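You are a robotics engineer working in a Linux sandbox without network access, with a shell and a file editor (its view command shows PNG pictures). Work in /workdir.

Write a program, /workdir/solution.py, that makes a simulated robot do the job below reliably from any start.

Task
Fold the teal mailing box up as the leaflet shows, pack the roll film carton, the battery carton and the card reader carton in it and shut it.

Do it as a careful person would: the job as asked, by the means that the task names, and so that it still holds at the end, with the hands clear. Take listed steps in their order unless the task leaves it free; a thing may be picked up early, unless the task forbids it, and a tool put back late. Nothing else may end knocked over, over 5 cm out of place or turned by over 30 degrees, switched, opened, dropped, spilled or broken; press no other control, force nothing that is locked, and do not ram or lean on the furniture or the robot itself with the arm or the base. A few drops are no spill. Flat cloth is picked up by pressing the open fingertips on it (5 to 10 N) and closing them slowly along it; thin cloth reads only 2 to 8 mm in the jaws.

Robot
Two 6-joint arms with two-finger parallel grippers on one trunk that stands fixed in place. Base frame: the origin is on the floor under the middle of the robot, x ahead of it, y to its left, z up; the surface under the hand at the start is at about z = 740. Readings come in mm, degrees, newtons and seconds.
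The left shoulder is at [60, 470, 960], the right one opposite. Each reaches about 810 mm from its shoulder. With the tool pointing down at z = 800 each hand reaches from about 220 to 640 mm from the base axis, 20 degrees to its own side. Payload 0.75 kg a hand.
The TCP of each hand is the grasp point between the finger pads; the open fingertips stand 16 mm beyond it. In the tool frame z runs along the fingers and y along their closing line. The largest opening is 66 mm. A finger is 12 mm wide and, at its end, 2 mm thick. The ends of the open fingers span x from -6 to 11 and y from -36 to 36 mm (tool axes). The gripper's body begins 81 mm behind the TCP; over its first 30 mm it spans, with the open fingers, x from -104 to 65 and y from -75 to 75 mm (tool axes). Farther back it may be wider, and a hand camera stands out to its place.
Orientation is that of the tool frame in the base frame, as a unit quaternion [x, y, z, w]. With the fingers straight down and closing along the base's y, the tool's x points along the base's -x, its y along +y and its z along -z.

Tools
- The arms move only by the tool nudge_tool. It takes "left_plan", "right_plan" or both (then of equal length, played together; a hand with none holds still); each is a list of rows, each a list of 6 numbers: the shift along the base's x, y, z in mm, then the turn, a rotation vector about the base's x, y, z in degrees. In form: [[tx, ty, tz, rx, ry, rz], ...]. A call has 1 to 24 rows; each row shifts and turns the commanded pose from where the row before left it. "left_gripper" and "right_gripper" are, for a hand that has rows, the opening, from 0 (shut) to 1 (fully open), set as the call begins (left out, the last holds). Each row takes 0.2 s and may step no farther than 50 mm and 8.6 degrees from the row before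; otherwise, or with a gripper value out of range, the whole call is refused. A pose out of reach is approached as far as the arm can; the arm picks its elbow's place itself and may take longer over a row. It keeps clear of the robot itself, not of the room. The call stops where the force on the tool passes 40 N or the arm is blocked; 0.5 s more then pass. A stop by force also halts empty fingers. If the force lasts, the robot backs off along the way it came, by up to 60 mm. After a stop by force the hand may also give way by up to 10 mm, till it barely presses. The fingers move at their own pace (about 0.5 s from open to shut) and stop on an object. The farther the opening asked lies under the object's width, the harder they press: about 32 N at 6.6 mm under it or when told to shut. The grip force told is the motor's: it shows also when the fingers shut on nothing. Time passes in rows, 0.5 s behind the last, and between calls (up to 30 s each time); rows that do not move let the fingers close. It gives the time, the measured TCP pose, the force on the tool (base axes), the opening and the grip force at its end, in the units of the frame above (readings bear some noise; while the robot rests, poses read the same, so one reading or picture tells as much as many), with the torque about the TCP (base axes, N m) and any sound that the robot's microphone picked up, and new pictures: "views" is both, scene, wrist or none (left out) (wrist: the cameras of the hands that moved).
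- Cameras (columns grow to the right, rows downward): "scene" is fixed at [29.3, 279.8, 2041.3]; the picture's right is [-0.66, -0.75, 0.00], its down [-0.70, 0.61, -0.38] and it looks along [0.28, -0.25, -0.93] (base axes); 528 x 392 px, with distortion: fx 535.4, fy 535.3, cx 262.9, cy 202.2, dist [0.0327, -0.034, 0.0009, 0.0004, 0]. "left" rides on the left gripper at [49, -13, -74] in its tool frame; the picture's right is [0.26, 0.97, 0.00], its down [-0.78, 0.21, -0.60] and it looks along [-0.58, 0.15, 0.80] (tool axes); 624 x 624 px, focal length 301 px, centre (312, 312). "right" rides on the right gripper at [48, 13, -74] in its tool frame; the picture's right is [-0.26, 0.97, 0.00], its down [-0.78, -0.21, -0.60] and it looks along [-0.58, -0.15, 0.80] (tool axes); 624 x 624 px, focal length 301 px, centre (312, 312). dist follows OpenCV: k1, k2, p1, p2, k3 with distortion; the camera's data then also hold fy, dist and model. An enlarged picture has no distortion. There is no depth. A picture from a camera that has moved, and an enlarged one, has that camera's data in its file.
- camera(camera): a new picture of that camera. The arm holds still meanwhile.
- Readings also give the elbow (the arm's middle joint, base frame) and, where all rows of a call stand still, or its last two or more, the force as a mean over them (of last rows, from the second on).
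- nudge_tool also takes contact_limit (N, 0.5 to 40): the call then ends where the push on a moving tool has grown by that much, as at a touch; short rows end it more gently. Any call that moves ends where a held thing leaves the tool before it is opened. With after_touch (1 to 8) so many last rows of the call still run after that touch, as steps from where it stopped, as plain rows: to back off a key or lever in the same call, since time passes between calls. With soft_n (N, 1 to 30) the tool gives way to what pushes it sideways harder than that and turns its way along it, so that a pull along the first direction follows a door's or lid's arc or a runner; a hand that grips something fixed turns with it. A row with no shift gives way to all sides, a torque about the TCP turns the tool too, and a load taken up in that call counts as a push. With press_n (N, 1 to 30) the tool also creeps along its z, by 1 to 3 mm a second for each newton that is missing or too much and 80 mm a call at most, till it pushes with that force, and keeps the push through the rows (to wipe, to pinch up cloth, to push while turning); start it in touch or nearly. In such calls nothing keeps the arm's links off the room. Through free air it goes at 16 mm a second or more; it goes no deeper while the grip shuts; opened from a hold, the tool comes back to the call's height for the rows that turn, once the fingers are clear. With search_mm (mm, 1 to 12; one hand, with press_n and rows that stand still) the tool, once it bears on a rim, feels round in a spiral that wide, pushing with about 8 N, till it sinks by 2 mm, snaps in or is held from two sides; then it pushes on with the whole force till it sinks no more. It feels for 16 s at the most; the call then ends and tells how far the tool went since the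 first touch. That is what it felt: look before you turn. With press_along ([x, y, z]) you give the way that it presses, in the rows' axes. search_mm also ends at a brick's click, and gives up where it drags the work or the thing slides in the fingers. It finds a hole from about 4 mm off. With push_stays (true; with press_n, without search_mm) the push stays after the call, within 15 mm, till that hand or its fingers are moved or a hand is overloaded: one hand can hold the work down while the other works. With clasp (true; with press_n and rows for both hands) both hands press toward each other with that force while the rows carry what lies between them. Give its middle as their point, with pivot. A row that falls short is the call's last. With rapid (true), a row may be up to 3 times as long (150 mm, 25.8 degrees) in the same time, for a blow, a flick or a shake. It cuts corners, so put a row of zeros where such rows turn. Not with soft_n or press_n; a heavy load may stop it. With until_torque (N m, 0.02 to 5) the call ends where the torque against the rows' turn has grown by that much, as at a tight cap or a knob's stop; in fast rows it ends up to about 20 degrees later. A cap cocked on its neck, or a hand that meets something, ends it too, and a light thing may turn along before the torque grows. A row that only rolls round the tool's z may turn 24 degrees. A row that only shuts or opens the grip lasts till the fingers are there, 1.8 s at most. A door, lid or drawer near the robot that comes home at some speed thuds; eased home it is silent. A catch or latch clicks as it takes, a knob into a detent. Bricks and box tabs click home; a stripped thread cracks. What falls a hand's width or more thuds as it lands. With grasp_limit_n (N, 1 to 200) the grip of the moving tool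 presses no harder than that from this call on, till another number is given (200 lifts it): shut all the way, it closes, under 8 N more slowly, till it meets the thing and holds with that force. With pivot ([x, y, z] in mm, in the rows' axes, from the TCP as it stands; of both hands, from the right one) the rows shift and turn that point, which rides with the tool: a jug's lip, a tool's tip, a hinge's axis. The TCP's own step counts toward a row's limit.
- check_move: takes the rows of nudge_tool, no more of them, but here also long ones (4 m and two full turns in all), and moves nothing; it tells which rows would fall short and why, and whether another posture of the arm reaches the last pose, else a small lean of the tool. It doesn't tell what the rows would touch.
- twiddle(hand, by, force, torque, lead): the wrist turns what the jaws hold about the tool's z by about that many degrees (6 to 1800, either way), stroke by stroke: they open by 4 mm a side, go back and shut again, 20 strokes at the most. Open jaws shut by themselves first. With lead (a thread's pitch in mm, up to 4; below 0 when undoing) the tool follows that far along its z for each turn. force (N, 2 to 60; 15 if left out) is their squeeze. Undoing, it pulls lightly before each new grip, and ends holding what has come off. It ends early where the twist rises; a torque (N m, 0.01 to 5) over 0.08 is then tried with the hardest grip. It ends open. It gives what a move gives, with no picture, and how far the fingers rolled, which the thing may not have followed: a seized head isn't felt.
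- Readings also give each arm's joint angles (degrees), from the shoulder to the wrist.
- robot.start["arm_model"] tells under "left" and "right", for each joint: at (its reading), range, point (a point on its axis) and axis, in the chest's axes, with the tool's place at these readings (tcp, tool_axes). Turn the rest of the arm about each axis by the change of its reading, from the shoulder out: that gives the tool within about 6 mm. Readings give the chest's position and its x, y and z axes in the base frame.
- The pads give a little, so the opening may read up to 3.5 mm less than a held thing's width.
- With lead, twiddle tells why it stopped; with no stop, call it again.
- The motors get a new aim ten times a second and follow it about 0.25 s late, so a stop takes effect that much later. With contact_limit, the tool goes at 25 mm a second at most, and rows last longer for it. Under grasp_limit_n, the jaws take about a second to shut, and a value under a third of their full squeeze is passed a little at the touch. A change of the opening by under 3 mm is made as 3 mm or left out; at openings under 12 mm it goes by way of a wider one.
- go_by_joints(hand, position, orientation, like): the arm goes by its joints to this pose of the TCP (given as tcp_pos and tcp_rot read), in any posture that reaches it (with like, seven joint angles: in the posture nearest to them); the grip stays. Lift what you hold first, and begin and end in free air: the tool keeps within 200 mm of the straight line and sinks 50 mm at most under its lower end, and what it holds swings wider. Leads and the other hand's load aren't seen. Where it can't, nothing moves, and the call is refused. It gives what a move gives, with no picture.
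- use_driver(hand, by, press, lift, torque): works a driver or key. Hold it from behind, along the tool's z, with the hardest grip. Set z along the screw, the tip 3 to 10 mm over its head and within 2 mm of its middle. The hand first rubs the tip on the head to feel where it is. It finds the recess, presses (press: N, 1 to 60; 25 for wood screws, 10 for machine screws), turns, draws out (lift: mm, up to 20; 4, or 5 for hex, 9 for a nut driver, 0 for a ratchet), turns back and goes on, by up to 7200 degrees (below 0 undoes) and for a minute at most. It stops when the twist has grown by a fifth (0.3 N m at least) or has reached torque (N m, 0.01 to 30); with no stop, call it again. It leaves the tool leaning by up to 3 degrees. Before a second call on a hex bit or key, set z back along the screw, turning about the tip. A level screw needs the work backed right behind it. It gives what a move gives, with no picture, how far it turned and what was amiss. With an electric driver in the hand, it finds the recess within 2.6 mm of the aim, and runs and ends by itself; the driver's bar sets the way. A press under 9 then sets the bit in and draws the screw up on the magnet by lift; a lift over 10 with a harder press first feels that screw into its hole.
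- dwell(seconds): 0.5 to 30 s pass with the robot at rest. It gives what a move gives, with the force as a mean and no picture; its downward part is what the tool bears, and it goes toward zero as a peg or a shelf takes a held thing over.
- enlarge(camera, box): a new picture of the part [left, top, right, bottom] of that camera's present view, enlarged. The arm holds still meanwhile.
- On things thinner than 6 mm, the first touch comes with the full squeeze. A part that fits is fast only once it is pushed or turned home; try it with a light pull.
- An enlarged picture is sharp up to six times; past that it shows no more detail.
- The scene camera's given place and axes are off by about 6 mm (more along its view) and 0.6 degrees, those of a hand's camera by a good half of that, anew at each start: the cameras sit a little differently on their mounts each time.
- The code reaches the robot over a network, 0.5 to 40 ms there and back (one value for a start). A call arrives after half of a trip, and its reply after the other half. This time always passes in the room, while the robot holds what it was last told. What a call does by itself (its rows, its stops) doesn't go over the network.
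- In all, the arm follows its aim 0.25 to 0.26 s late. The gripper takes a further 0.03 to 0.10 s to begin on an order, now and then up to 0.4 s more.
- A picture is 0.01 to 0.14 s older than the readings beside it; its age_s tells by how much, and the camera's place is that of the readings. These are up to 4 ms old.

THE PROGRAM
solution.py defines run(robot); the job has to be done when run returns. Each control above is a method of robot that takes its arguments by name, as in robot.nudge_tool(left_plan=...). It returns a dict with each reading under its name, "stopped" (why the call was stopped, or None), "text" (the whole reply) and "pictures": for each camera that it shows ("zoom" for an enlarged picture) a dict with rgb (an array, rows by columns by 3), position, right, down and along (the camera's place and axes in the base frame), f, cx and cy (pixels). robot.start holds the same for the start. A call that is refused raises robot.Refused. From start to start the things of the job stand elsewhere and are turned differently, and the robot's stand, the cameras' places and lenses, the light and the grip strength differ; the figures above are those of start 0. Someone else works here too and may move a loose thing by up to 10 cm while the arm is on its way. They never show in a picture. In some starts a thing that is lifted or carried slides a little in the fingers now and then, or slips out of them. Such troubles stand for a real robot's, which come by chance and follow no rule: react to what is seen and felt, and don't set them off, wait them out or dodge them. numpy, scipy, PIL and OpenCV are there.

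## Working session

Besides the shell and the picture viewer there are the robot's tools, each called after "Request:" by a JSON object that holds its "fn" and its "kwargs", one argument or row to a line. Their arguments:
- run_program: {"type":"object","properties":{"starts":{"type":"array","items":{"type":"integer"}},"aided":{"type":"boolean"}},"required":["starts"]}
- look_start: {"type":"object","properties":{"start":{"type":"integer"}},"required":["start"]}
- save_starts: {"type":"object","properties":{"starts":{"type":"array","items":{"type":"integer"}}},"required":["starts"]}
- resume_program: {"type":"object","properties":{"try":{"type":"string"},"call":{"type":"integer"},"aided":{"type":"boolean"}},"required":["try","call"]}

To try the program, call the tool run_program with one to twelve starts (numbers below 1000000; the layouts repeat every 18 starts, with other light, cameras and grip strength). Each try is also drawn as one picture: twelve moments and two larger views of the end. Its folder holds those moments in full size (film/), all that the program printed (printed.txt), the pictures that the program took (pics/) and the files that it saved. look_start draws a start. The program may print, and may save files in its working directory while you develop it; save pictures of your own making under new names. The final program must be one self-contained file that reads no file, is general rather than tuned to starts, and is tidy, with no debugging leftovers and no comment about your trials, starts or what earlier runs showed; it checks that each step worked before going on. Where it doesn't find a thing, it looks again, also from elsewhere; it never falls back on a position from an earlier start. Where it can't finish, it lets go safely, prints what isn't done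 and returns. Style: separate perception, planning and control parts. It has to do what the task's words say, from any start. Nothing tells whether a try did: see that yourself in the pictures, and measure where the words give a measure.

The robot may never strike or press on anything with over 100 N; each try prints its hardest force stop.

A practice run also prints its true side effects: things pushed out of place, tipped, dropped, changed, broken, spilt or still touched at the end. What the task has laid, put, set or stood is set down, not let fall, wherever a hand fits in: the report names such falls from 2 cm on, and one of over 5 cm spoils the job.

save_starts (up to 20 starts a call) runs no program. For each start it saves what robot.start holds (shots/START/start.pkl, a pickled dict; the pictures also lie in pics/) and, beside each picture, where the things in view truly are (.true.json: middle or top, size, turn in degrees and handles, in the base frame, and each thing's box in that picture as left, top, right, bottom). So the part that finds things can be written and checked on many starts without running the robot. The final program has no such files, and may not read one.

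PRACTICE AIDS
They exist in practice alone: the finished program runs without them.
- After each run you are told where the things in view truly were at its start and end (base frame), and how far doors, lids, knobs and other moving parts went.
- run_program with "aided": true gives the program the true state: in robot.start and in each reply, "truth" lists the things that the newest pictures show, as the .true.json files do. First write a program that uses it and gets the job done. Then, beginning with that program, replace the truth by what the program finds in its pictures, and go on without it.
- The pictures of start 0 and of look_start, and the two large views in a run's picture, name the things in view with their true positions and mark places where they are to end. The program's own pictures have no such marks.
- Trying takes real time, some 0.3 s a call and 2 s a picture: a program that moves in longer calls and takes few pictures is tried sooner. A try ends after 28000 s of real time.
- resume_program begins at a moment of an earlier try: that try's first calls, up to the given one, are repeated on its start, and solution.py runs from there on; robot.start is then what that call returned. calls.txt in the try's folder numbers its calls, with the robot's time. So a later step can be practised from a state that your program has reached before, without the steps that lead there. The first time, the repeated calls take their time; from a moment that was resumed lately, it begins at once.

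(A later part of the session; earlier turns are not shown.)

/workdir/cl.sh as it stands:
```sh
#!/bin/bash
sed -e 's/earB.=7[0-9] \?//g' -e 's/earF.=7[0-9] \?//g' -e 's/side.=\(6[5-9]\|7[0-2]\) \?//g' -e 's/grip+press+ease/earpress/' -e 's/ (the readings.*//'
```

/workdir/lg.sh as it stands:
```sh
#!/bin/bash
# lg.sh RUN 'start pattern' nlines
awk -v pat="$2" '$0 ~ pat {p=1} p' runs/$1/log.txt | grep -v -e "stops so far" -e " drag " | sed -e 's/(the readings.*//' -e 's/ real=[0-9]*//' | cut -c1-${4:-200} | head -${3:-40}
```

Request:
{"fn": "run_program", "kwargs": {
  "starts": [18,19,21,22,28,30,34,35],
  "aided": true
}}

```text
start 18: the program ran to its end; ended at 1567 s after 684 calls; force stops 2, the hardest at 42 N; side effects: none; picture: runs/057_start18/film.png
truly, at the start (base frame, mm): teal mailing box middle [409.0, 68.0, 741.0], turned -37.0 degrees; roll film carton middle [421.0, -374.0, 762.0], turned 12.0 degrees; teal mailing box inside top [410.0, 70.0, 743.0], turned -37.0 degrees; battery carton middle [411.0, -289.0, 759.0], turned 3.0 degrees; card reader carton middle [394.0, -206.0, 758.0], turned 11.0 degrees; mail order work board middle [408.0, -290.0, 744.0], turned 8.0 degrees; teal mailing box left side middle [318.0, 136.0, 741.0], turned to -0.0 degrees (shut 90.0, open 0.0); white plug middle [550.0, -380.0, 745.0], turned -90.0 degrees; teal mailing box front wall middle [351.0, -11.0, 741.0], turned to -0.0 degrees (shut 90.0, open 0.0); teal mailing box left front ear middle [260.0, 57.0, 741.0], turned to -0.0 degrees (shut 90.0, open 0.0); green plug middle [547.0, -414.0, 746.0], turned -90.0 degrees; teal mailing box wall top middle [333.0, -35.0, 741.0], turned to -0.0 degrees (shut 90.0, open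 0.0); yellow plug middle [539.0, -451.0, 747.0], turned -90.0 degrees; teal mailing box back wall middle [468.0, 147.0, 741.0], turned to -0.0 degrees (shut 90.0, open 0.0); teal mailing box inner wall middle [315.0, -58.0, 741.0], turned to -0.0 degrees (shut 90.0, open 0.0); teal mailing box left back ear middle [377.0, 214.0, 741.0], turned to 0.0 degrees (shut 90.0, open 0.0)
truly, at the end (base frame, mm): teal mailing box middle [334.0, -12.0, 741.0], turned 0.0 degrees; roll film carton middle [332.0, 33.0, 757.0], turned -180.0 degrees; teal mailing box inside top [334.0, -10.0, 743.0], turned 0.0 degrees; battery carton middle [302.0, -27.0, 754.0], turned -92.0 degrees; card reader carton middle [365.0, -25.0, 753.0], turned -90.0 degrees; blue plug middle [550.0, 560.0, 746.0], turned -90.0 degrees; mail order work board middle [409.0, -289.0, 744.0], turned 8.0 degrees; red plug middle [550.0, 600.0, 746.0], turned -90.0 degrees; yellow plug middle [539.0, -451.0, 747.0], turned -90.0 degrees; green plug middle [547.0, -414.0, 746.0], turned -90.0 degrees; white plug middle [550.0, -380.0, 745.0], turned -90.0 degrees; teal mailing box wall top middle [334.0, -80.0, 795.0], turned to 81.8 degrees (shut 90.0, open 0.0)
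truly, parts that move: teal mailing box left side turns from 90 (shut) to 0 (open) degrees: -0 at the start, -0 to 141.2 on the way, 89.8 at the end; teal mailing box front wall turns from 90 (shut) to 0 (open) degrees: -0 at the start, -0.1 to 91.7 on the way, 89.5 at the end; teal mailing box left front ear turns from 90 (shut) to 0 (open) degrees: -0 at the start, -11.9 to 139.5 on the way, 89.6 at the end; teal mailing box wall top turns from 90 (shut) to 0 (open) degrees: -0 at the start, -0 to 91.2 on the way, 81.8 at the end; teal mailing box back wall turns from 90 (shut) to 0 (open) degrees: -0 at the start, -1.1 to 90.5 on the way, 49.3 at the end; teal mailing box inner wall turns from 90 (shut) to 0 (open) degrees: -0 at the start, -0 to 120.8 on the way, 97.4 at the end; teal mailing box left back ear turns from 90 (shut) to 0 (open) degrees: 0 at the start, -11.9 to 172 on the way, 90.8 at the end; teal mailing box right front ear turns from 90 (shut) to 0 (open) degrees: -0 at the start, -11.6 to 140.7 on the way, 89.6 at the end
While creasing the inner wall: a move was cut short: stopped in row 11 (right hand): the force on the tool passed its limit at 40 N (the readings are from after the stop); the commanded pose is now the measured one
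While shutting the lid: a move was cut short: stopped in row 10 (right hand): the force on the tool passed its limit at 42 N (the readings are from after the stop); the commanded pose is now the measured one
Not done: shutting the lid

start 19: the program ran to its end; ended at 1354 s after 610 calls; force stops 1, the hardest at 40 N; side effects: none; picture: runs/057_start19/film.png
truly, at the start (base frame, mm): teal mailing box middle [360.0, 111.0, 741.0], turned -12.0 degrees; roll film carton middle [604.0, -172.0, 762.0], turned 100.0 degrees; teal mailing box inside top [361.0, 112.0, 743.0], turned -12.0 degrees; battery carton middle [519.0, -177.0, 759.0], turned 91.0 degrees; card reader carton middle [435.0, -190.0, 758.0], turned 99.0 degrees; teal mailing box left side middle [250.0, 135.0, 741.0], turned to -0.0 degrees (shut 90.0, open 0.0); teal mailing box front wall middle [340.0, 15.0, 741.0], turned to -0.0 degrees (shut 90.0, open 0.0); teal mailing box back wall middle [381.0, 207.0, 741.0], turned to -0.0 degrees (shut 90.0, open 0.0); teal mailing box left front ear middle [229.0, 39.0, 741.0], turned to -0.0 degrees (shut 90.0, open 0.0); teal mailing box left back ear middle [271.0, 230.0, 741.0], turned to 0.0 degrees (shut 90.0, open 0.0); teal mailing box wall top middle [333.0, -14.0, 741.0], turned to -0.0 degrees (shut 90.0, open 0.0); teal mailing box right side middle [471.0, 87.0, 741.0], turned to -0.0 degrees (shut 90.0, open 0.0); teal mailing box inner wall middle [327.0, -43.0, 741.0], turned to 0.0 degrees (shut 90.0, open 0.0); teal mailing box right front ear middle [450.0, -8.0, 741.0], turned to -0.0 degrees (shut 90.0, open 0.0); teal mailing box right back ear middle [492.0, 182.0, 741.0], turned to 0.0 degrees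 (shut 90.0, open 0.0); teal mailing box lid middle [401.0, 298.0, 741.0], turned to 0.0 degrees (shut 90.0, open 0.0)
truly, at the end (base frame, mm): teal mailing box middle [329.0, 39.0, 741.0], turned 0.0 degrees; teal mailing box inside top [329.0, 40.0, 743.0], turned 0.0 degrees; blue plug middle [499.0, 610.0, 746.0], turned -90.0 degrees; red plug middle [499.0, 650.0, 746.0], turned -90.0 degrees; yellow plug middle [489.0, -401.0, 747.0], turned -90.0 degrees; green plug middle [497.0, -364.0, 746.0], turned -90.0 degrees; white plug middle [500.0, -330.0, 745.0], turned -90.0 degrees; blue lead middle [670.0, 610.0, 743.0]; mail order work board middle [520.0, -180.0, 744.0], turned 96.0 degrees; red lead middle [670.0, 650.0, 743.0]
truly, parts that move: teal mailing box left side turns from 90 (shut) to 0 (open) degrees: -0 at the start, -0 to 141.4 on the way, 89.8 at the end; teal mailing box front wall turns from 90 (shut) to 0 (open) degrees: -0 at the start, -0.2 to 91 on the way, 89.5 at the end; teal mailing box back wall turns from 90 (shut) to 0 (open) degrees: -0 at the start, -1.7 to 90.5 on the way, 88 at the end; teal mailing box left front ear turns from 90 (shut) to 0 (open) degrees: -0 at the start, -12 to 142.3 on the way, 89.6 at the end; teal mailing box left back ear turns from 90 (shut) to 0 (open) degrees: 0 at the start, -12 to 172 on the way, 91.3 at the end; teal mailing box wall top turns from 90 (shut) to 0 (open) degrees: -0 at the start, -0 to 89.1 on the way, 88.8 at the end; teal mailing box right side turns from 90 (shut) to 0 (open) degrees: -0 at the start, -0 to 138.8 on the way, 89.8 at the end; teal mailing box inner wall turns from 90 (shut) to 0 (open) degrees: 0 at the start, 0 to 120.7 on the way, 91.7 at the end
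While lifting the right wing: the edge has slipped out of the fingers
While lifting the right wing: the edge has slipped out of the fingers
While lifting the right wing: the edge has slipped out of the fingers
While squaring the right back ear: a move was cut short: stopped in row 15 (right hand): the force on the tool passed its limit at 40 N (the readings are from after the stop); the commanded pose is now the measured one
While packing the roll film carton: the carton isn't where it was seen
While packing the roll film carton: a finger has landed on something
The box is folded, packed and shut.

start 21: the program ran to its end; ended at 1098 s after 495 calls; force stops 0; side effects: none; picture: runs/057_start21/film.png
truly, at the start (base frame, mm): teal mailing box middle [429.0, -24.0, 741.0], turned 10.0 degrees; roll film carton middle [544.0, -299.0, 762.0], turned 88.0 degrees; teal mailing box inside top [428.0, -22.0, 743.0], turned 10.0 degrees; battery carton middle [459.0, -287.0, 759.0], turned 79.0 degrees; card reader carton middle [374.0, -284.0, 758.0], turned 87.0 degrees; teal mailing box left back ear middle [301.0, 53.0, 741.0], turned to 0.0 degrees (shut 90.0, open 0.0); teal mailing box left side middle [317.0, -43.0, 741.0], turned to -0.0 degrees (shut 90.0, open 0.0); teal mailing box back wall middle [412.0, 73.0, 741.0], turned to -0.0 degrees (shut 90.0, open 0.0); teal mailing box left lid wing middle [295.0, 150.0, 741.0], turned to 0.0 degrees (shut 90.0, open 0.0); teal mailing box lid middle [396.0, 165.0, 741.0], turned to 0.0 degrees (shut 90.0, open 0.0); teal mailing box left front ear middle [334.0, -139.0, 741.0], turned to -0.0 degrees (shut 90.0, open 0.0); teal mailing box front wall middle [445.0, -121.0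, 741.0], turned to -0.0 degrees (shut 90.0, open 0.0); white plug middle [550.0, -430.0, 745.0], turned -90.0 degrees; teal mailing box right back ear middle [523.0, 91.0, 741.0], turned to 0.0 degrees (shut 90.0, open 0.0); green plug middle [547.0, -464.0, 746.0], turned -90.0 degrees; teal mailing box right side middle [540.0, -5.0, 741.0], turned to -0.0 degrees (shut 90.0, open 0.0)
truly, at the end (base frame, mm): teal mailing box middle [328.0, 36.0, 741.0], turned 0.0 degrees; teal mailing box inside top [328.0, 37.0, 743.0], turned 0.0 degrees; blue plug middle [550.0, 510.0, 746.0], turned -90.0 degrees; yellow plug middle [539.0, -501.0, 747.0], turned -90.0 degrees; green plug middle [547.0, -464.0, 746.0], turned -90.0 degrees; mail order work board middle [460.0, -290.0, 744.0], turned 84.0 degrees; white plug middle [550.0, -430.0, 745.0], turned -90.0 degrees; teal mailing box back wall middle [328.0, 108.0, 768.0], turned to 87.6 degrees (shut 90.0, open 0.0); teal mailing box left back ear middle [271.0, 104.0, 768.0], turned to 89.5 degrees (shut 90.0, open 0.0); teal mailing box right back ear middle [386.0, 104.0, 768.0], turned to 89.5 degrees (shut 90.0, open 0.0)
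truly, parts that move: teal mailing box left back ear turns from 90 (shut) to 0 (open) degrees: 0 at the start, -13.2 to 172 on the way, 89.5 at the end; teal mailing box left side turns from 90 (shut) to 0 (open) degrees: -0 at the start, -0 to 142 on the way, 89.6 at the end; teal mailing box back wall turns from 90 (shut) to 0 (open) degrees: -0 at the start, -1.1 to 90.5 on the way, 87.6 at the end; teal mailing box left lid wing turns from 90 (shut) to 0 (open) degrees: 0 at the start, 0 to 172 on the way, 91 at the end; teal mailing box lid turns from 90 (shut) to 0 (open) degrees: 0 at the start, -0.2 to 92.9 on the way, 92.8 at the end; teal mailing box left front ear turns from 90 (shut) to 0 (open) degrees: -0 at the start, -13.2 to 144.9 on the way, 89.6 at the end; teal mailing box front wall turns from 90 (shut) to 0 (open) degrees: -0 at the start, -0.2 to 92.8 on the way, 89.5 at the end; teal mailing box right back ear turns from 90 (shut) to 0 (open) degrees: 0 at the start, -9.3 to 172 on the way, 89.5 at the end
The box is folded, packed and shut.

start 22: the program ran to its end; ended at 1152 s after 520 calls; force stops 0; side effects: none; picture: runs/057_start22/film.png
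truly, at the start (base frame, mm): teal mailing box middle [487.0, 131.0, 741.0], turned 26.0 degrees; roll film carton middle [401.0, -154.0, 762.0], turned -78.0 degrees; teal mailing box inside top [487.0, 133.0, 743.0], turned 26.0 degrees; battery carton middle [485.0, -145.0, 759.0], turned -87.0 degrees; card reader carton middle [569.0, -129.0, 758.0], turned -79.0 degrees; teal mailing box left back ear middle [343.0, 168.0, 741.0], turned to 0.0 degrees (shut 90.0, open 0.0); teal mailing box left side middle [386.0, 81.0, 741.0], turned to -0.0 degrees (shut 90.0, open 0.0); teal mailing box left front ear middle [429.0, -6.0, 741.0], turned to -0.0 degrees (shut 90.0, open 0.0); mail order work board middle [485.0, -142.0, 744.0], turned -82.0 degrees; teal mailing box left lid wing middle [310.0, 260.0, 741.0], turned to 0.0 degrees (shut 90.0, open 0.0); teal mailing box back wall middle [444.0, 219.0, 741.0], turned to -0.0 degrees (shut 90.0, open 0.0); teal mailing box lid middle [403.0, 303.0, 741.0], turned to 0.0 degrees (shut 90.0, open 0.0); teal mailing box front wall middle [531.0, 43.0, 741.0], turned to -0.0 degrees (shut 90.0, open 0.0); teal mailing box inner wall middle [557.0, -10.0, 741.0], turned to -0.0 degrees (shut 90.0, open 0.0); teal mailing box wall top middle [544.0, 16.0, 741.0], turned to -0.0 degrees (shut 90.0, open 0.0); white plug middle [550.0, -280.0, 745.0], turned -90.0 degrees
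truly, at the end (base frame, mm): teal mailing box middle [324.0, 32.0, 741.0], turned -2.0 degrees; teal mailing box inside top [324.0, 34.0, 743.0], turned -2.0 degrees; yellow plug middle [539.0, -351.0, 747.0], turned -90.0 degrees; blue plug middle [550.0, 660.0, 746.0], turned -90.0 degrees; green plug middle [547.0, -314.0, 746.0], turned -90.0 degrees; red plug middle [550.0, 700.0, 746.0], turned -90.0 degrees; white plug middle [550.0, -280.0, 745.0], turned -90.0 degrees; teal mailing box back wall middle [326.0, 104.0, 768.0], turned to 88.9 degrees (shut 90.0, open 0.0); teal mailing box left back ear middle [269.0, 102.0, 768.0], turned to 89.5 degrees (shut 90.0, open 0.0); teal mailing box right back ear middle [383.0, 99.0, 768.0], turned to 89.5 degrees (shut 90.0, open 0.0)
truly, parts that move: teal mailing box left back ear turns from 90 (shut) to 0 (open) degrees: 0 at the start, -15.6 to 172 on the way, 89.5 at the end; teal mailing box left side turns from 90 (shut) to 0 (open) degrees: -0 at the start, -0 to 143.1 on the way, 89.6 at the end; teal mailing box left front ear turns from 90 (shut) to 0 (open) degrees: -0 at the start, -15.7 to 140 on the way, 89.6 at the end; teal mailing box left lid wing turns from 90 (shut) to 0 (open) degrees: 0 at the start, 0 to 172 on the way, 91.5 at the end; teal mailing box back wall turns from 90 (shut) to 0 (open) degrees: -0 at the start, -1.2 to 90.5 on the way, 88.9 at the end; teal mailing box lid turns from 90 (shut) to 0 (open) degrees: 0 at the start, -0.1 to 93.7 on the way, 93.7 at the end; teal mailing box front wall turns from 90 (shut) to 0 (open) degrees: -0 at the start, -0.1 to 91.1 on the way, 89.5 at the end; teal mailing box inner wall turns from 90 (shut) to 0 (open) degrees: -0 at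 the start, -0 to 122.6 on the way, 91.7 at the end
While lifting the right side wall: the edge has slipped out of the fingers
The box is folded, packed and shut.

start 28: the program ran to its end; ended at 1212 s after 536 calls; force stops 1, the hardest at 40 N; side effects: none; picture: runs/057_start28/film.png
truly, at the start (base frame, mm): teal mailing box middle [398.0, 139.0, 741.0], turned 28.0 degrees; roll film carton middle [391.0, -219.0, 762.0], turned -65.0 degrees; teal mailing box inside top [397.0, 140.0, 743.0], turned 28.0 degrees; battery carton middle [471.0, -191.0, 759.0], turned -74.0 degrees; card reader carton middle [549.0, -156.0, 758.0], turned -66.0 degrees; teal mailing box left side middle [298.0, 85.0, 741.0], turned to -0.0 degrees (shut 90.0, open 0.0); teal mailing box left front ear middle [344.0, -1.0, 741.0], turned to -0.0 degrees (shut 90.0, open 0.0); teal mailing box front wall middle [444.0, 52.0, 741.0], turned to -0.0 degrees (shut 90.0, open 0.0); teal mailing box wall top middle [458.0, 26.0, 741.0], turned to -0.0 degrees (shut 90.0, open 0.0); teal mailing box inner wall middle [472.0, 0.0, 741.0], turned to -0.0 degrees (shut 90.0, open 0.0); teal mailing box left back ear middle [252.0, 171.0, 741.0], turned to 0.0 degrees (shut 90.0, open 0.0); mail order work board middle [470.0, -188.0, 744.0], turned -69.0 degrees; teal mailing box back wall middle [351.0, 225.0, 741.0], turned to -0.0 degrees (shut 90.0, open 0.0); white plug middle [550.0, -330.0, 745.0], turned -90.0 degrees; green plug middle [547.0, -364.0, 746.0], turned -90.0 degrees; teal mailing box right side middle [497.0, 192.0, 741.0], turned to -0.0 degrees (shut 90.0, open 0.0)
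truly, at the end (base frame, mm): teal mailing box middle [327.0, 37.0, 741.0], turned 0.0 degrees; teal mailing box inside top [327.0, 39.0, 743.0], turned 0.0 degrees; yellow plug middle [539.0, -401.0, 747.0], turned -90.0 degrees; green plug middle [547.0, -364.0, 746.0], turned -90.0 degrees; blue plug middle [550.0, 610.0, 746.0], turned -90.0 degrees; white plug middle [550.0, -330.0, 745.0], turned -90.0 degrees; red plug middle [550.0, 650.0, 746.0], turned -90.0 degrees; mail order work board middle [471.0, -188.0, 744.0], turned -69.0 degrees; teal mailing box back wall middle [328.0, 110.0, 768.0], turned to 87.6 degrees (shut 90.0, open 0.0); teal mailing box left back ear middle [270.0, 105.0, 768.0], turned to 89.4 degrees (shut 90.0, open 0.0); teal mailing box right back ear middle [385.0, 105.0, 768.0], turned to 89.5 degrees (shut 90.0, open 0.0)
truly, parts that move: teal mailing box left side turns from 90 (shut) to 0 (open) degrees: -0 at the start, -0 to 141.2 on the way, 89.3 at the end; teal mailing box left front ear turns from 90 (shut) to 0 (open) degrees: -0 at the start, -11.9 to 142.2 on the way, 89.6 at the end; teal mailing box front wall turns from 90 (shut) to 0 (open) degrees: -0 at the start, -0.1 to 90.9 on the way, 89.5 at the end; teal mailing box wall top turns from 90 (shut) to 0 (open) degrees: -0 at the start, -0 to 90.3 on the way, 90.3 at the end; teal mailing box inner wall turns from 90 (shut) to 0 (open) degrees: -0 at the start, -0 to 121.2 on the way, 90.2 at the end; teal mailing box left back ear turns from 90 (shut) to 0 (open) degrees: 0 at the start, -11.9 to 172 on the way, 89.4 at the end; teal mailing box back wall turns from 90 (shut) to 0 (open) degrees: -0 at the start, -1.5 to 90.5 on the way, 87.6 at the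 end; teal mailing box right side turns from 90 (shut) to 0 (open) degrees: -0 at the start, -0 to 139.1 on the way, 89.3 at the end
While lifting the left side wall: the edge has slipped out of the fingers
While lifting the left wing: a move was cut short: stopped in row 12 (left hand): the force on the tool passed its limit at 40 N (the readings are from after the stop); the commanded pose is now the measured one
The box is folded, packed and shut.

start 30: the program ran to its end; ended at 1218 s after 531 calls; force stops 0; side effects: none; picture: runs/057_start30/film.png
truly, at the start (base frame, mm): teal mailing box middle [437.0, 149.0, 741.0], turned -8.0 degrees; roll film carton middle [417.0, -311.0, 762.0], turned 4.0 degrees; teal mailing box inside top [437.0, 151.0, 743.0], turned -8.0 degrees; battery carton middle [420.0, -226.0, 759.0], turned -5.0 degrees; card reader carton middle [415.0, -141.0, 758.0], turned 3.0 degrees; mail order work board middle [417.0, -226.0, 744.0], turned 0.0 degrees; white plug middle [550.0, -280.0, 745.0], turned -90.0 degrees; green plug middle [547.0, -314.0, 746.0], turned -90.0 degrees; yellow plug middle [539.0, -351.0, 747.0], turned -90.0 degrees; teal mailing box left front ear middle [311.0, 68.0, 741.0], turned to -0.0 degrees (shut 90.0, open 0.0); teal mailing box left side middle [324.0, 165.0, 741.0], turned to -0.0 degrees (shut 90.0, open 0.0); teal mailing box inner wall middle [415.0, -7.0, 741.0], turned to -0.0 degrees (shut 90.0, open 0.0); teal mailing box front wall middle [423.0, 52.0, 741.0], turned to -0.0 degrees (shut 90.0, open 0.0); teal mailing box wall top middle [419.0, 22.0, 741.0], turned to -0.0 degrees (shut 90.0, open 0.0); teal mailing box left back ear middle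 [338.0, 262.0, 741.0], turned to 0.0 degrees (shut 90.0, open 0.0); teal mailing box back wall middle [450.0, 247.0, 741.0], turned to -0.0 degrees (shut 90.0, open 0.0)
truly, at the end (base frame, mm): teal mailing box middle [331.0, 35.0, 741.0], turned -2.0 degrees; blue plug middle [550.0, 660.0, 746.0], turned -90.0 degrees; red plug middle [550.0, 700.0, 746.0], turned -90.0 degrees; yellow plug middle [539.0, -351.0, 747.0], turned -90.0 degrees; mail order work board middle [418.0, -226.0, 744.0], turned 0.0 degrees; green plug middle [547.0, -314.0, 746.0], turned -90.0 degrees; white plug middle [550.0, -280.0, 745.0], turned -90.0 degrees
truly, parts that move: teal mailing box left front ear turns from 90 (shut) to 0 (open) degrees: -0 at the start, -14.7 to 142.6 on the way, 89.6 at the end; teal mailing box left side turns from 90 (shut) to 0 (open) degrees: -0 at the start, -0 to 142.6 on the way, 89.7 at the end; teal mailing box inner wall turns from 90 (shut) to 0 (open) degrees: -0 at the start, -0 to 121 on the way, 91.7 at the end; teal mailing box front wall turns from 90 (shut) to 0 (open) degrees: -0 at the start, -0.1 to 91.7 on the way, 89.5 at the end; teal mailing box wall top turns from 90 (shut) to 0 (open) degrees: -0 at the start, -0.3 to 91.4 on the way, 88.8 at the end; teal mailing box left back ear turns from 90 (shut) to 0 (open) degrees: 0 at the start, -14.7 to 172 on the way, 89.5 at the end; teal mailing box back wall turns from 90 (shut) to 0 (open) degrees: -0 at the start, -1.2 to 90.5 on the way, 88.7 at the end; teal mailing box left lid wing turns from 90 (shut) to 0 (open) degrees: 0 at the start, 0 to 172 on the way, 91.3 at the end
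While lifting the right wing: the edge has slipped out of the fingers
The box is folded, packed and shut.

start 34: the program ran to its end; ended at 1202 s after 534 calls; force stops 1, the hardest at 40 N; side effects: none; picture: runs/057_start34/film.png
truly, at the start (base frame, mm): teal mailing box middle [400.0, 106.0, 741.0], turned -1.0 degrees; roll film carton middle [549.0, -167.0, 762.0], turned 92.0 degrees; teal mailing box inside top [400.0, 108.0, 743.0], turned -1.0 degrees; battery carton middle [464.0, -161.0, 759.0], turned 83.0 degrees; card reader carton middle [379.0, -163.0, 758.0], turned 91.0 degrees; teal mailing box back wall middle [402.0, 204.0, 741.0], turned to -0.0 degrees (shut 90.0, open 0.0); teal mailing box left side middle [287.0, 108.0, 741.0], turned to -0.0 degrees (shut 90.0, open 0.0); teal mailing box right side middle [513.0, 104.0, 741.0], turned to -0.0 degrees (shut 90.0, open 0.0); mail order work board middle [464.0, -164.0, 744.0], turned 88.0 degrees; teal mailing box front wall middle [398.0, 8.0, 741.0], turned to -0.0 degrees (shut 90.0, open 0.0); teal mailing box left back ear middle [289.0, 205.0, 741.0], turned to 0.0 degrees (shut 90.0, open 0.0); teal mailing box right back ear middle [515.0, 201.0, 741.0], turned to 0.0 degrees (shut 90.0, open 0.0); teal mailing box wall top middle [398.0, -22.0, 741.0], turned to -0.0 degrees (shut 90.0, open 0.0); teal mailing box lid middle [403.0, 297.0, 741.0], turned to 0.0 degrees (shut 90.0, open 0.0); teal mailing box inner wall middle [397.0, -52.0, 741.0], turned to -0.0 degrees (shut 90.0, open 0.0); teal mailing box left front ear middle [285.0, 10.0, 741.0], turned to -0.0 degrees (shut 90.0, open 0.0)
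truly, at the end (base frame, mm): teal mailing box middle [334.0, 32.0, 741.0], turned 0.0 degrees; teal mailing box inside top [334.0, 33.0, 743.0], turned 0.0 degrees; yellow plug middle [489.0, -401.0, 747.0], turned -90.0 degrees; blue plug middle [499.0, 610.0, 746.0], turned -90.0 degrees; green plug middle [497.0, -364.0, 746.0], turned -90.0 degrees; white plug middle [500.0, -330.0, 745.0], turned -90.0 degrees; red plug middle [499.0, 650.0, 746.0], turned -90.0 degrees; teal mailing box back wall middle [333.0, 105.0, 768.0], turned to 87.6 degrees (shut 90.0, open 0.0); mail order work board middle [464.0, -164.0, 744.0], turned 88.0 degrees; teal mailing box left back ear middle [276.0, 100.0, 768.0], turned to 89.4 degrees (shut 90.0, open 0.0); teal mailing box right back ear middle [391.0, 100.0, 768.0], turned to 89.4 degrees (shut 90.0, open 0.0)
truly, parts that move: teal mailing box back wall turns from 90 (shut) to 0 (open) degrees: -0 at the start, -1.4 to 90.5 on the way, 87.6 at the end; teal mailing box left side turns from 90 (shut) to 0 (open) degrees: -0 at the start, -0 to 142.4 on the way, 89.3 at the end; teal mailing box right side turns from 90 (shut) to 0 (open) degrees: -0 at the start, -0 to 139.9 on the way, 89.3 at the end; teal mailing box front wall turns from 90 (shut) to 0 (open) degrees: -0 at the start, -0.1 to 92 on the way, 89.5 at the end; teal mailing box left back ear turns from 90 (shut) to 0 (open) degrees: 0 at the start, -14.3 to 172 on the way, 89.4 at the end; teal mailing box right back ear turns from 90 (shut) to 0 (open) degrees: 0 at the start, -9.5 to 170 on the way, 89.4 at the end; teal mailing box wall top turns from 90 (shut) to 0 (open) degrees: -0 at the start, -0.2 to 90 on the way, 88.3 at the end; teal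 mailing box lid turns from 90 (shut) to 0 (open) degrees: 0 at the start, -0.2 to 91.8 on the way, 91.7 at the end
While lifting the left side wall: a move was cut short: stopped in row 4 (left hand): the force on the tool passed its limit at 40 N (the readings are from after the stop); the commanded pose is now the measured one
The box is folded, packed and shut.

start 35: the program ran to its end; ended at 1266 s after 560 calls; force stops 1, the hardest at 40 N; side effects: none; picture: runs/057_start35/film.png
truly, at the start (base frame, mm): teal mailing box middle [329.0, 125.0, 741.0], turned 13.0 degrees; roll film carton middle [312.0, -198.0, 762.0], turned -84.0 degrees; teal mailing box inside top [329.0, 127.0, 743.0], turned 13.0 degrees; battery carton middle [397.0, -199.0, 759.0], turned -93.0 degrees; card reader carton middle [482.0, -192.0, 758.0], turned -85.0 degrees; mail order work board middle [397.0, -196.0, 744.0], turned -88.0 degrees; teal mailing box inner wall middle [364.0, -29.0, 741.0], turned to -0.0 degrees (shut 90.0, open 0.0); teal mailing box front wall middle [351.0, 29.0, 741.0], turned to -0.0 degrees (shut 90.0, open 0.0); teal mailing box wall top middle [357.0, 0.0, 741.0], turned to -0.0 degrees (shut 90.0, open 0.0); teal mailing box left front ear middle [241.0, 5.0, 741.0], turned to -0.0 degrees (shut 90.0, open 0.0); teal mailing box right side middle [440.0, 150.0, 741.0], turned to -0.0 degrees (shut 90.0, open 0.0); teal mailing box left side middle [219.0, 100.0, 741.0], turned to -0.0 degrees (shut 90.0, open 0.0); teal mailing box right front ear middle [461.0, 55.0, 741.0], turned to -0.0 degrees (shut 90.0, open 0.0); teal mailing box back wall middle [308.0, 221.0, 741.0], turned to -0.0 degrees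 (shut 90.0, open 0.0); teal mailing box right back ear middle [418.0, 245.0, 741.0], turned to 0.0 degrees (shut 90.0, open 0.0); teal mailing box left back ear middle [198.0, 195.0, 741.0], turned to 0.0 degrees (shut 90.0, open 0.0)
truly, at the end (base frame, mm): teal mailing box middle [328.0, 54.0, 741.0], turned 0.0 degrees; teal mailing box inside top [328.0, 55.0, 743.0], turned 0.0 degrees; yellow plug middle [489.0, -401.0, 747.0], turned -90.0 degrees; green plug middle [497.0, -364.0, 746.0], turned -90.0 degrees; blue plug middle [500.0, 610.0, 746.0], turned -90.0 degrees; white plug middle [500.0, -330.0, 745.0], turned -90.0 degrees; red plug middle [500.0, 650.0, 746.0], turned -90.0 degrees; mail order work board middle [397.0, -196.0, 744.0], turned -88.0 degrees; teal mailing box back wall middle [329.0, 126.0, 768.0], turned to 87.7 degrees (shut 90.0, open 0.0); teal mailing box left back ear middle [272.0, 123.0, 768.0], turned to 89.5 degrees (shut 90.0, open 0.0); teal mailing box right back ear middle [386.0, 122.0, 768.0], turned to 89.5 degrees (shut 90.0, open 0.0)
truly, parts that move: teal mailing box inner wall turns from 90 (shut) to 0 (open) degrees: -0 at the start, -0 to 121 on the way, 90.2 at the end; teal mailing box front wall turns from 90 (shut) to 0 (open) degrees: -0 at the start, -0.2 to 91.1 on the way, 89.5 at the end; teal mailing box wall top turns from 90 (shut) to 0 (open) degrees: -0 at the start, -0.1 to 91.3 on the way, 90.3 at the end; teal mailing box left front ear turns from 90 (shut) to 0 (open) degrees: -0 at the start, -12.6 to 145.2 on the way, 89.6 at the end; teal mailing box right side turns from 90 (shut) to 0 (open) degrees: -0 at the start, -0 to 139 on the way, 89.7 at the end; teal mailing box left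 side turns from 90 (shut) to 0 (open) degrees: -0 at the start, -0 to 141.6 on the way, 89.7 at the end; teal mailing box right front ear turns from 90 (shut) to 0 (open) degrees: -0 at the start, -7.3 to 145.2 on the way, 89.6 at the end; teal mailing box back wall turns from 90 (shut) to 0 (open) degrees: -0 at the start, -1.6 to 90.5 on the way, 87.7 at the end
While lifting the left wing: a move was cut short: stopped in row 5 (left hand): the force on the tool passed its limit at 40 N (the readings are from after the stop); the commanded pose is now the measured one
While lifting the lid flap: the edge has slipped out of the fingers
The box is folded, packed and shut.
```

```bash
cd /workdir; cp -r dev old/dev_ctx12b; ./lg.sh 057_start18 '== .*shutting the lid' 90 220 | ./cl.sh | sed -e 's/front=[89][0-9] //;s/inner=9[0-9] //;s/ear..=[89][0-9] \?//g;s/side.=[89][0-9] \?//g;s/top=[89][0-9] \?//' | grep -v -e settle -e worth | cut -c1-170 | head -60
```

```text
== #513 t=1163 shutting the lid 1
  #516 press R[-5 -68 57] e[-5 0 -0] F[-1 -5 20] o0.0 T 333 40 0 back=19 
  #518 lift+fold L[1 -1 129] e[1 1 -2] F[-4 8 2] o0.0 T 333 40 0 wingL=91 lid=45 flap=50 wingR=91 
  #519 take R[-1 -105 172] e[-1 -2 -0] F[-1 -1 -6] o0.0 T 333 39 0 back=90 wingL=91 lid=46 flap=50 wingR=91 
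  #520 take R[-2 -44 145] e[-2 -1 3] F[2 2 5] o50.1 T 333 39 0 back=90 wingL=91 lid=53 flap=60 wingR=91 
  #521 prop+brace L[2 78 46] e[2 -1 2] F[0 0 -5] o0.0 T 333 39 0 back=90 wingL=91 lid=53 flap=60 wingR=91 
  #522 fold R[-2 -30 86] e[-2 -0 -0] F[8 11 -0] o50.7 T 333 39 0 back=90 wingL=91 lid=67 flap=108 wingR=91 
  #523 tuck R[-2 -36 68] e[-2 0 -1] F[6 8 -2] o50.7 T 333 39 0 back=90 lid=76 flap=105 wingR=91 
  #524 shut R[-1 -40 79] e[-1 9 24] F[2 5 38] o63.3 T 333 33 0 back=86 lid=76 flap=91 wingR=91 
  #525 ease R[-1 -42 91] e[-1 2 11] F[-5 -8 -3] o63.6 T 333 32 0 back=85 wingL=91 lid=72 flap=65 wingR=90 
  #526 ease L[1 104 64] e[1 0 -1] F[6 -6 -7] o0.0 T 333 32 0 back=85 wingL=91 lid=72 flap=65 wingR=90 
  #530 astray 0.27
  #530 fit 0.59 as 0.27 box [335.4  32.2] -0.1 inner=89 back=93 lid=94 flap=90 wingL=90 wingR=90 | T 333 31 0 wingL=91 lid=39 flap=58
  #530 astray 0.27
  #532 fit 0.70 as 0.03 box [331.2  31.9] -0.3 inner=89 back=48 lid=37 flap=64 wingL=90 wingR=92 | T 333 31 0 wingL=91 lid=39 flap=58
== #532 t=1208 sliding the box 0 (array([330.,  43.]), 0)
  #535 grip R[-0 -66 39] e[-0 2 1] F[3 3 4] o35.7 T 333 31 0 back=47 lid=39 
  #536 grip R[-2 -66 37] e[-2 2 -2] F[-2 -5 4] o8.7 T 334 34 0 back=46 lid=39 
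  #537 slide R[-2 -57 37] e[-2 -0 -1] F[-8 -14 0] o8.7 T 333 42 0 back=46 lid=39 
  #538 ease R[-2 -56 77] e[-1 1 1] F[-2 -2 -5] o35.7 T 333 42 0 back=46 wingR=90 
  #540 fit 0.71 as 0.03 box [330.4  43.2] 0.0 inner=88 back=47 lid=37 flap=64 wingL=90 wingR=91 | T 333 42 0 wingL=91 lid=39 flap=58
== #540 t=1228 shutting the lid 2
  #543 press R[-4 -67 58] e[-4 1 0] F[1 -0 18] o0.0 T 333 43 0 back=46 wingL=91 
  #545 lift+fold L[-1 -2 130] e[-1 -0 -1] F[-6 8 4] o0.0 T 333 43 0 wingL=90 lid=58 flap=58 wingR=90 
  #546 take R[-1 -104 170] e[-2 -1 -2] F[-1 0 -7] o0.0 T 333 43 0 back=82 wingL=90 lid=58 flap=58 wingR=90 
  #547 take R[-1 -39 136] e[-2 0 -1] F[0 -0 2] o50.1 T 333 43 0 back=82 wingL=90 lid=58 flap=74 wingR=90 
  #548 prop+brace L[-1 78 48] e[-1 -1 3] F[-2 5 -3] o0.0 T 333 35 0 back=82 wingL=90 lid=57 flap=84 wingR=90 
  #549 fold R[-1 -28 89] e[-1 2 3] F[10 12 1] o50.4 T 333 36 0 back=85 wingL=90 lid=68 flap=110 wingR=90 
  #550 tuck R[-1 -34 71] e[-2 2 2] F[6 9 0] o50.4 T 333 37 0 back=88 lid=76 flap=112 wingR=90 
  #551 shut R[-1 -39 78] e[-2 9 24] F[1 4 38] o64.2 T 332 35 0 back=86 lid=75 flap=91 wingR=90 
  #552 ease R[-1 -42 92] e[-1 3 11] F[-3 -4 -2] o64.5 T 332 33 0 back=85 wingL=90 lid=70 flap=72 wingR=90 
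  #553 ease L[2 104 62] e[2 1 -2] F[6 -6 -7] o0.0 T 332 33 0 back=85 wingL=90 lid=70 flap=72 wingR=90 
  #557 fit 0.60 as 0.06 box [335.   31.6] 0.1 inner=88 back=88 lid=90 flap=90 wingL=90 wingR=90 | T 333 30 0 lid=41 flap=63
== #557 t=1273 sliding the box 0 (array([330.,  43.]), 0)
  #560 grip R[-2 -65 41] e[-2 3 2] F[2 3 4] o36.3 T 333 30 0 back=47 wingR=90 
  #561 grip R[-3 -66 38] e[-3 2 -1] F[0 1 6] o8.7 T 333 33 0 back=47 wingR=90 
  #562 slide R[-7 -57 38] e[-2 -1 -0] F[-8 -13 0] o8.7 T 329 42 0 back=47 wingR=90 
  #563 ease R[-7 -56 75] e[-2 1 -0] F[-1 -1 -6] o35.7 T 329 42 0 back=47 wingR=90 
  #565 astray 0.25
  #565 fit 0.61 as 0.25 box [330.7  44. ] 0.0 inner=88 back=90 lid=93 flap=90 wingL=90 wingR=90 | T 329 42 0 wingL=90 lid=41 flap=63
  #565 astray 0.25
  #567 fit 0.75 as 0.06 box [326.4  43. ] 0.0 inner=87 back=55 lid=32 flap=54 wingL=90 wingR=91 | T 329 42 0 wingL=90 lid=41 flap=63
== #567 t=1290 pressing the front wall home 1
  #571 press L[-23 -66 58] e[-3 0 -2] F[2 -7 20] o0.0 T 329 42 0 back=47 wingL=90 
  #572 press_harder L[-23 -66 58] e[-3 0 -2] F[-1 3 23] o0.0 T 329 42 0 back=47 wingL=90 
  #573 press_harder L[-23 -66 57] e[-3 0 -3] F[3 -7 33] o0.0 T 329 42 0 back=47 wingL=90 
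  #574 lean_on L[-23 -66 57] e[-3 0 -3] F[2 -8 36] o0.0 T 329 42 0 back=47 wingL=90 
  #578 fit 0.70 as 0.05 box [326.6  41.8] 0.2 inner=87 back=54 lid=32 flap=55 wingL=90 wingR=92 | T 329 41 0 wingL=90 lid=41 flap=63
== #578 t=1314 sliding the box 0 (array([336.,  33.]), -4)
  #581 grip R[-3 -68 41] e[-3 -0 3] F[2 2 5] o35.7 T 329 41 0 back=46 lid=41 
  #582 grip R[-3 -68 39] e[-3 -0 1] F[1 2 5] o8.7 T 329 41 0 back=46 lid=41 
  #583 slide R[2 -77 39] e[-3 -1 0] F[8 13 -2] o8.7 T 339 32 -4 back=46 lid=41 
  #584 ease R[2 -79 75] e[-2 -2 -1] F[-2 -2 -5] o35.7 T 339 32 -4 back=46 lid=41 
  #586 fit 0.76 as 0.05 box [336.4  32.3] -3.5 inner=86 back=53 lid=33 flap=55 wingL=90 wingR=92 | T 339 32 -4 wingL=90 lid=41 flap=63
== #586 t=1331 shutting the lid 3
  #589 press R[-3 -68 57] e[-4 0 -0] F[-0 -5 18] o0.0 T 339 32 -4 back=46 wingL=90 
  #591 lift+fold L[2 -3 132] e[2 -1 1] F[-7 9 6] o0.0 T 339 32 -4 wingL=89 lid=57 flap=63 wingR=89 
  #592 take R[0 -105 172] e[0 -2 -1] F[-2 -2 -6] o0.0 T 339 32 -4 back=82 earBL=100 wingL=89 lid=57 flap=63 earBR=101 wingR=89 
  #593 take R[-1 -41 142] e[-1 0 2] F[2 2 5] o50.1 T 339 32 -4 back=82 wingL=89 lid=58 flap=68 earBR=100 wingR=89 
  #594 prop+brace L[3 78 46] e[3 -1 1] F[-0 2 -4] o0.0 T 339 23 -4 back=80 wingL=89 lid=57 flap=78 wingR=89 
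```

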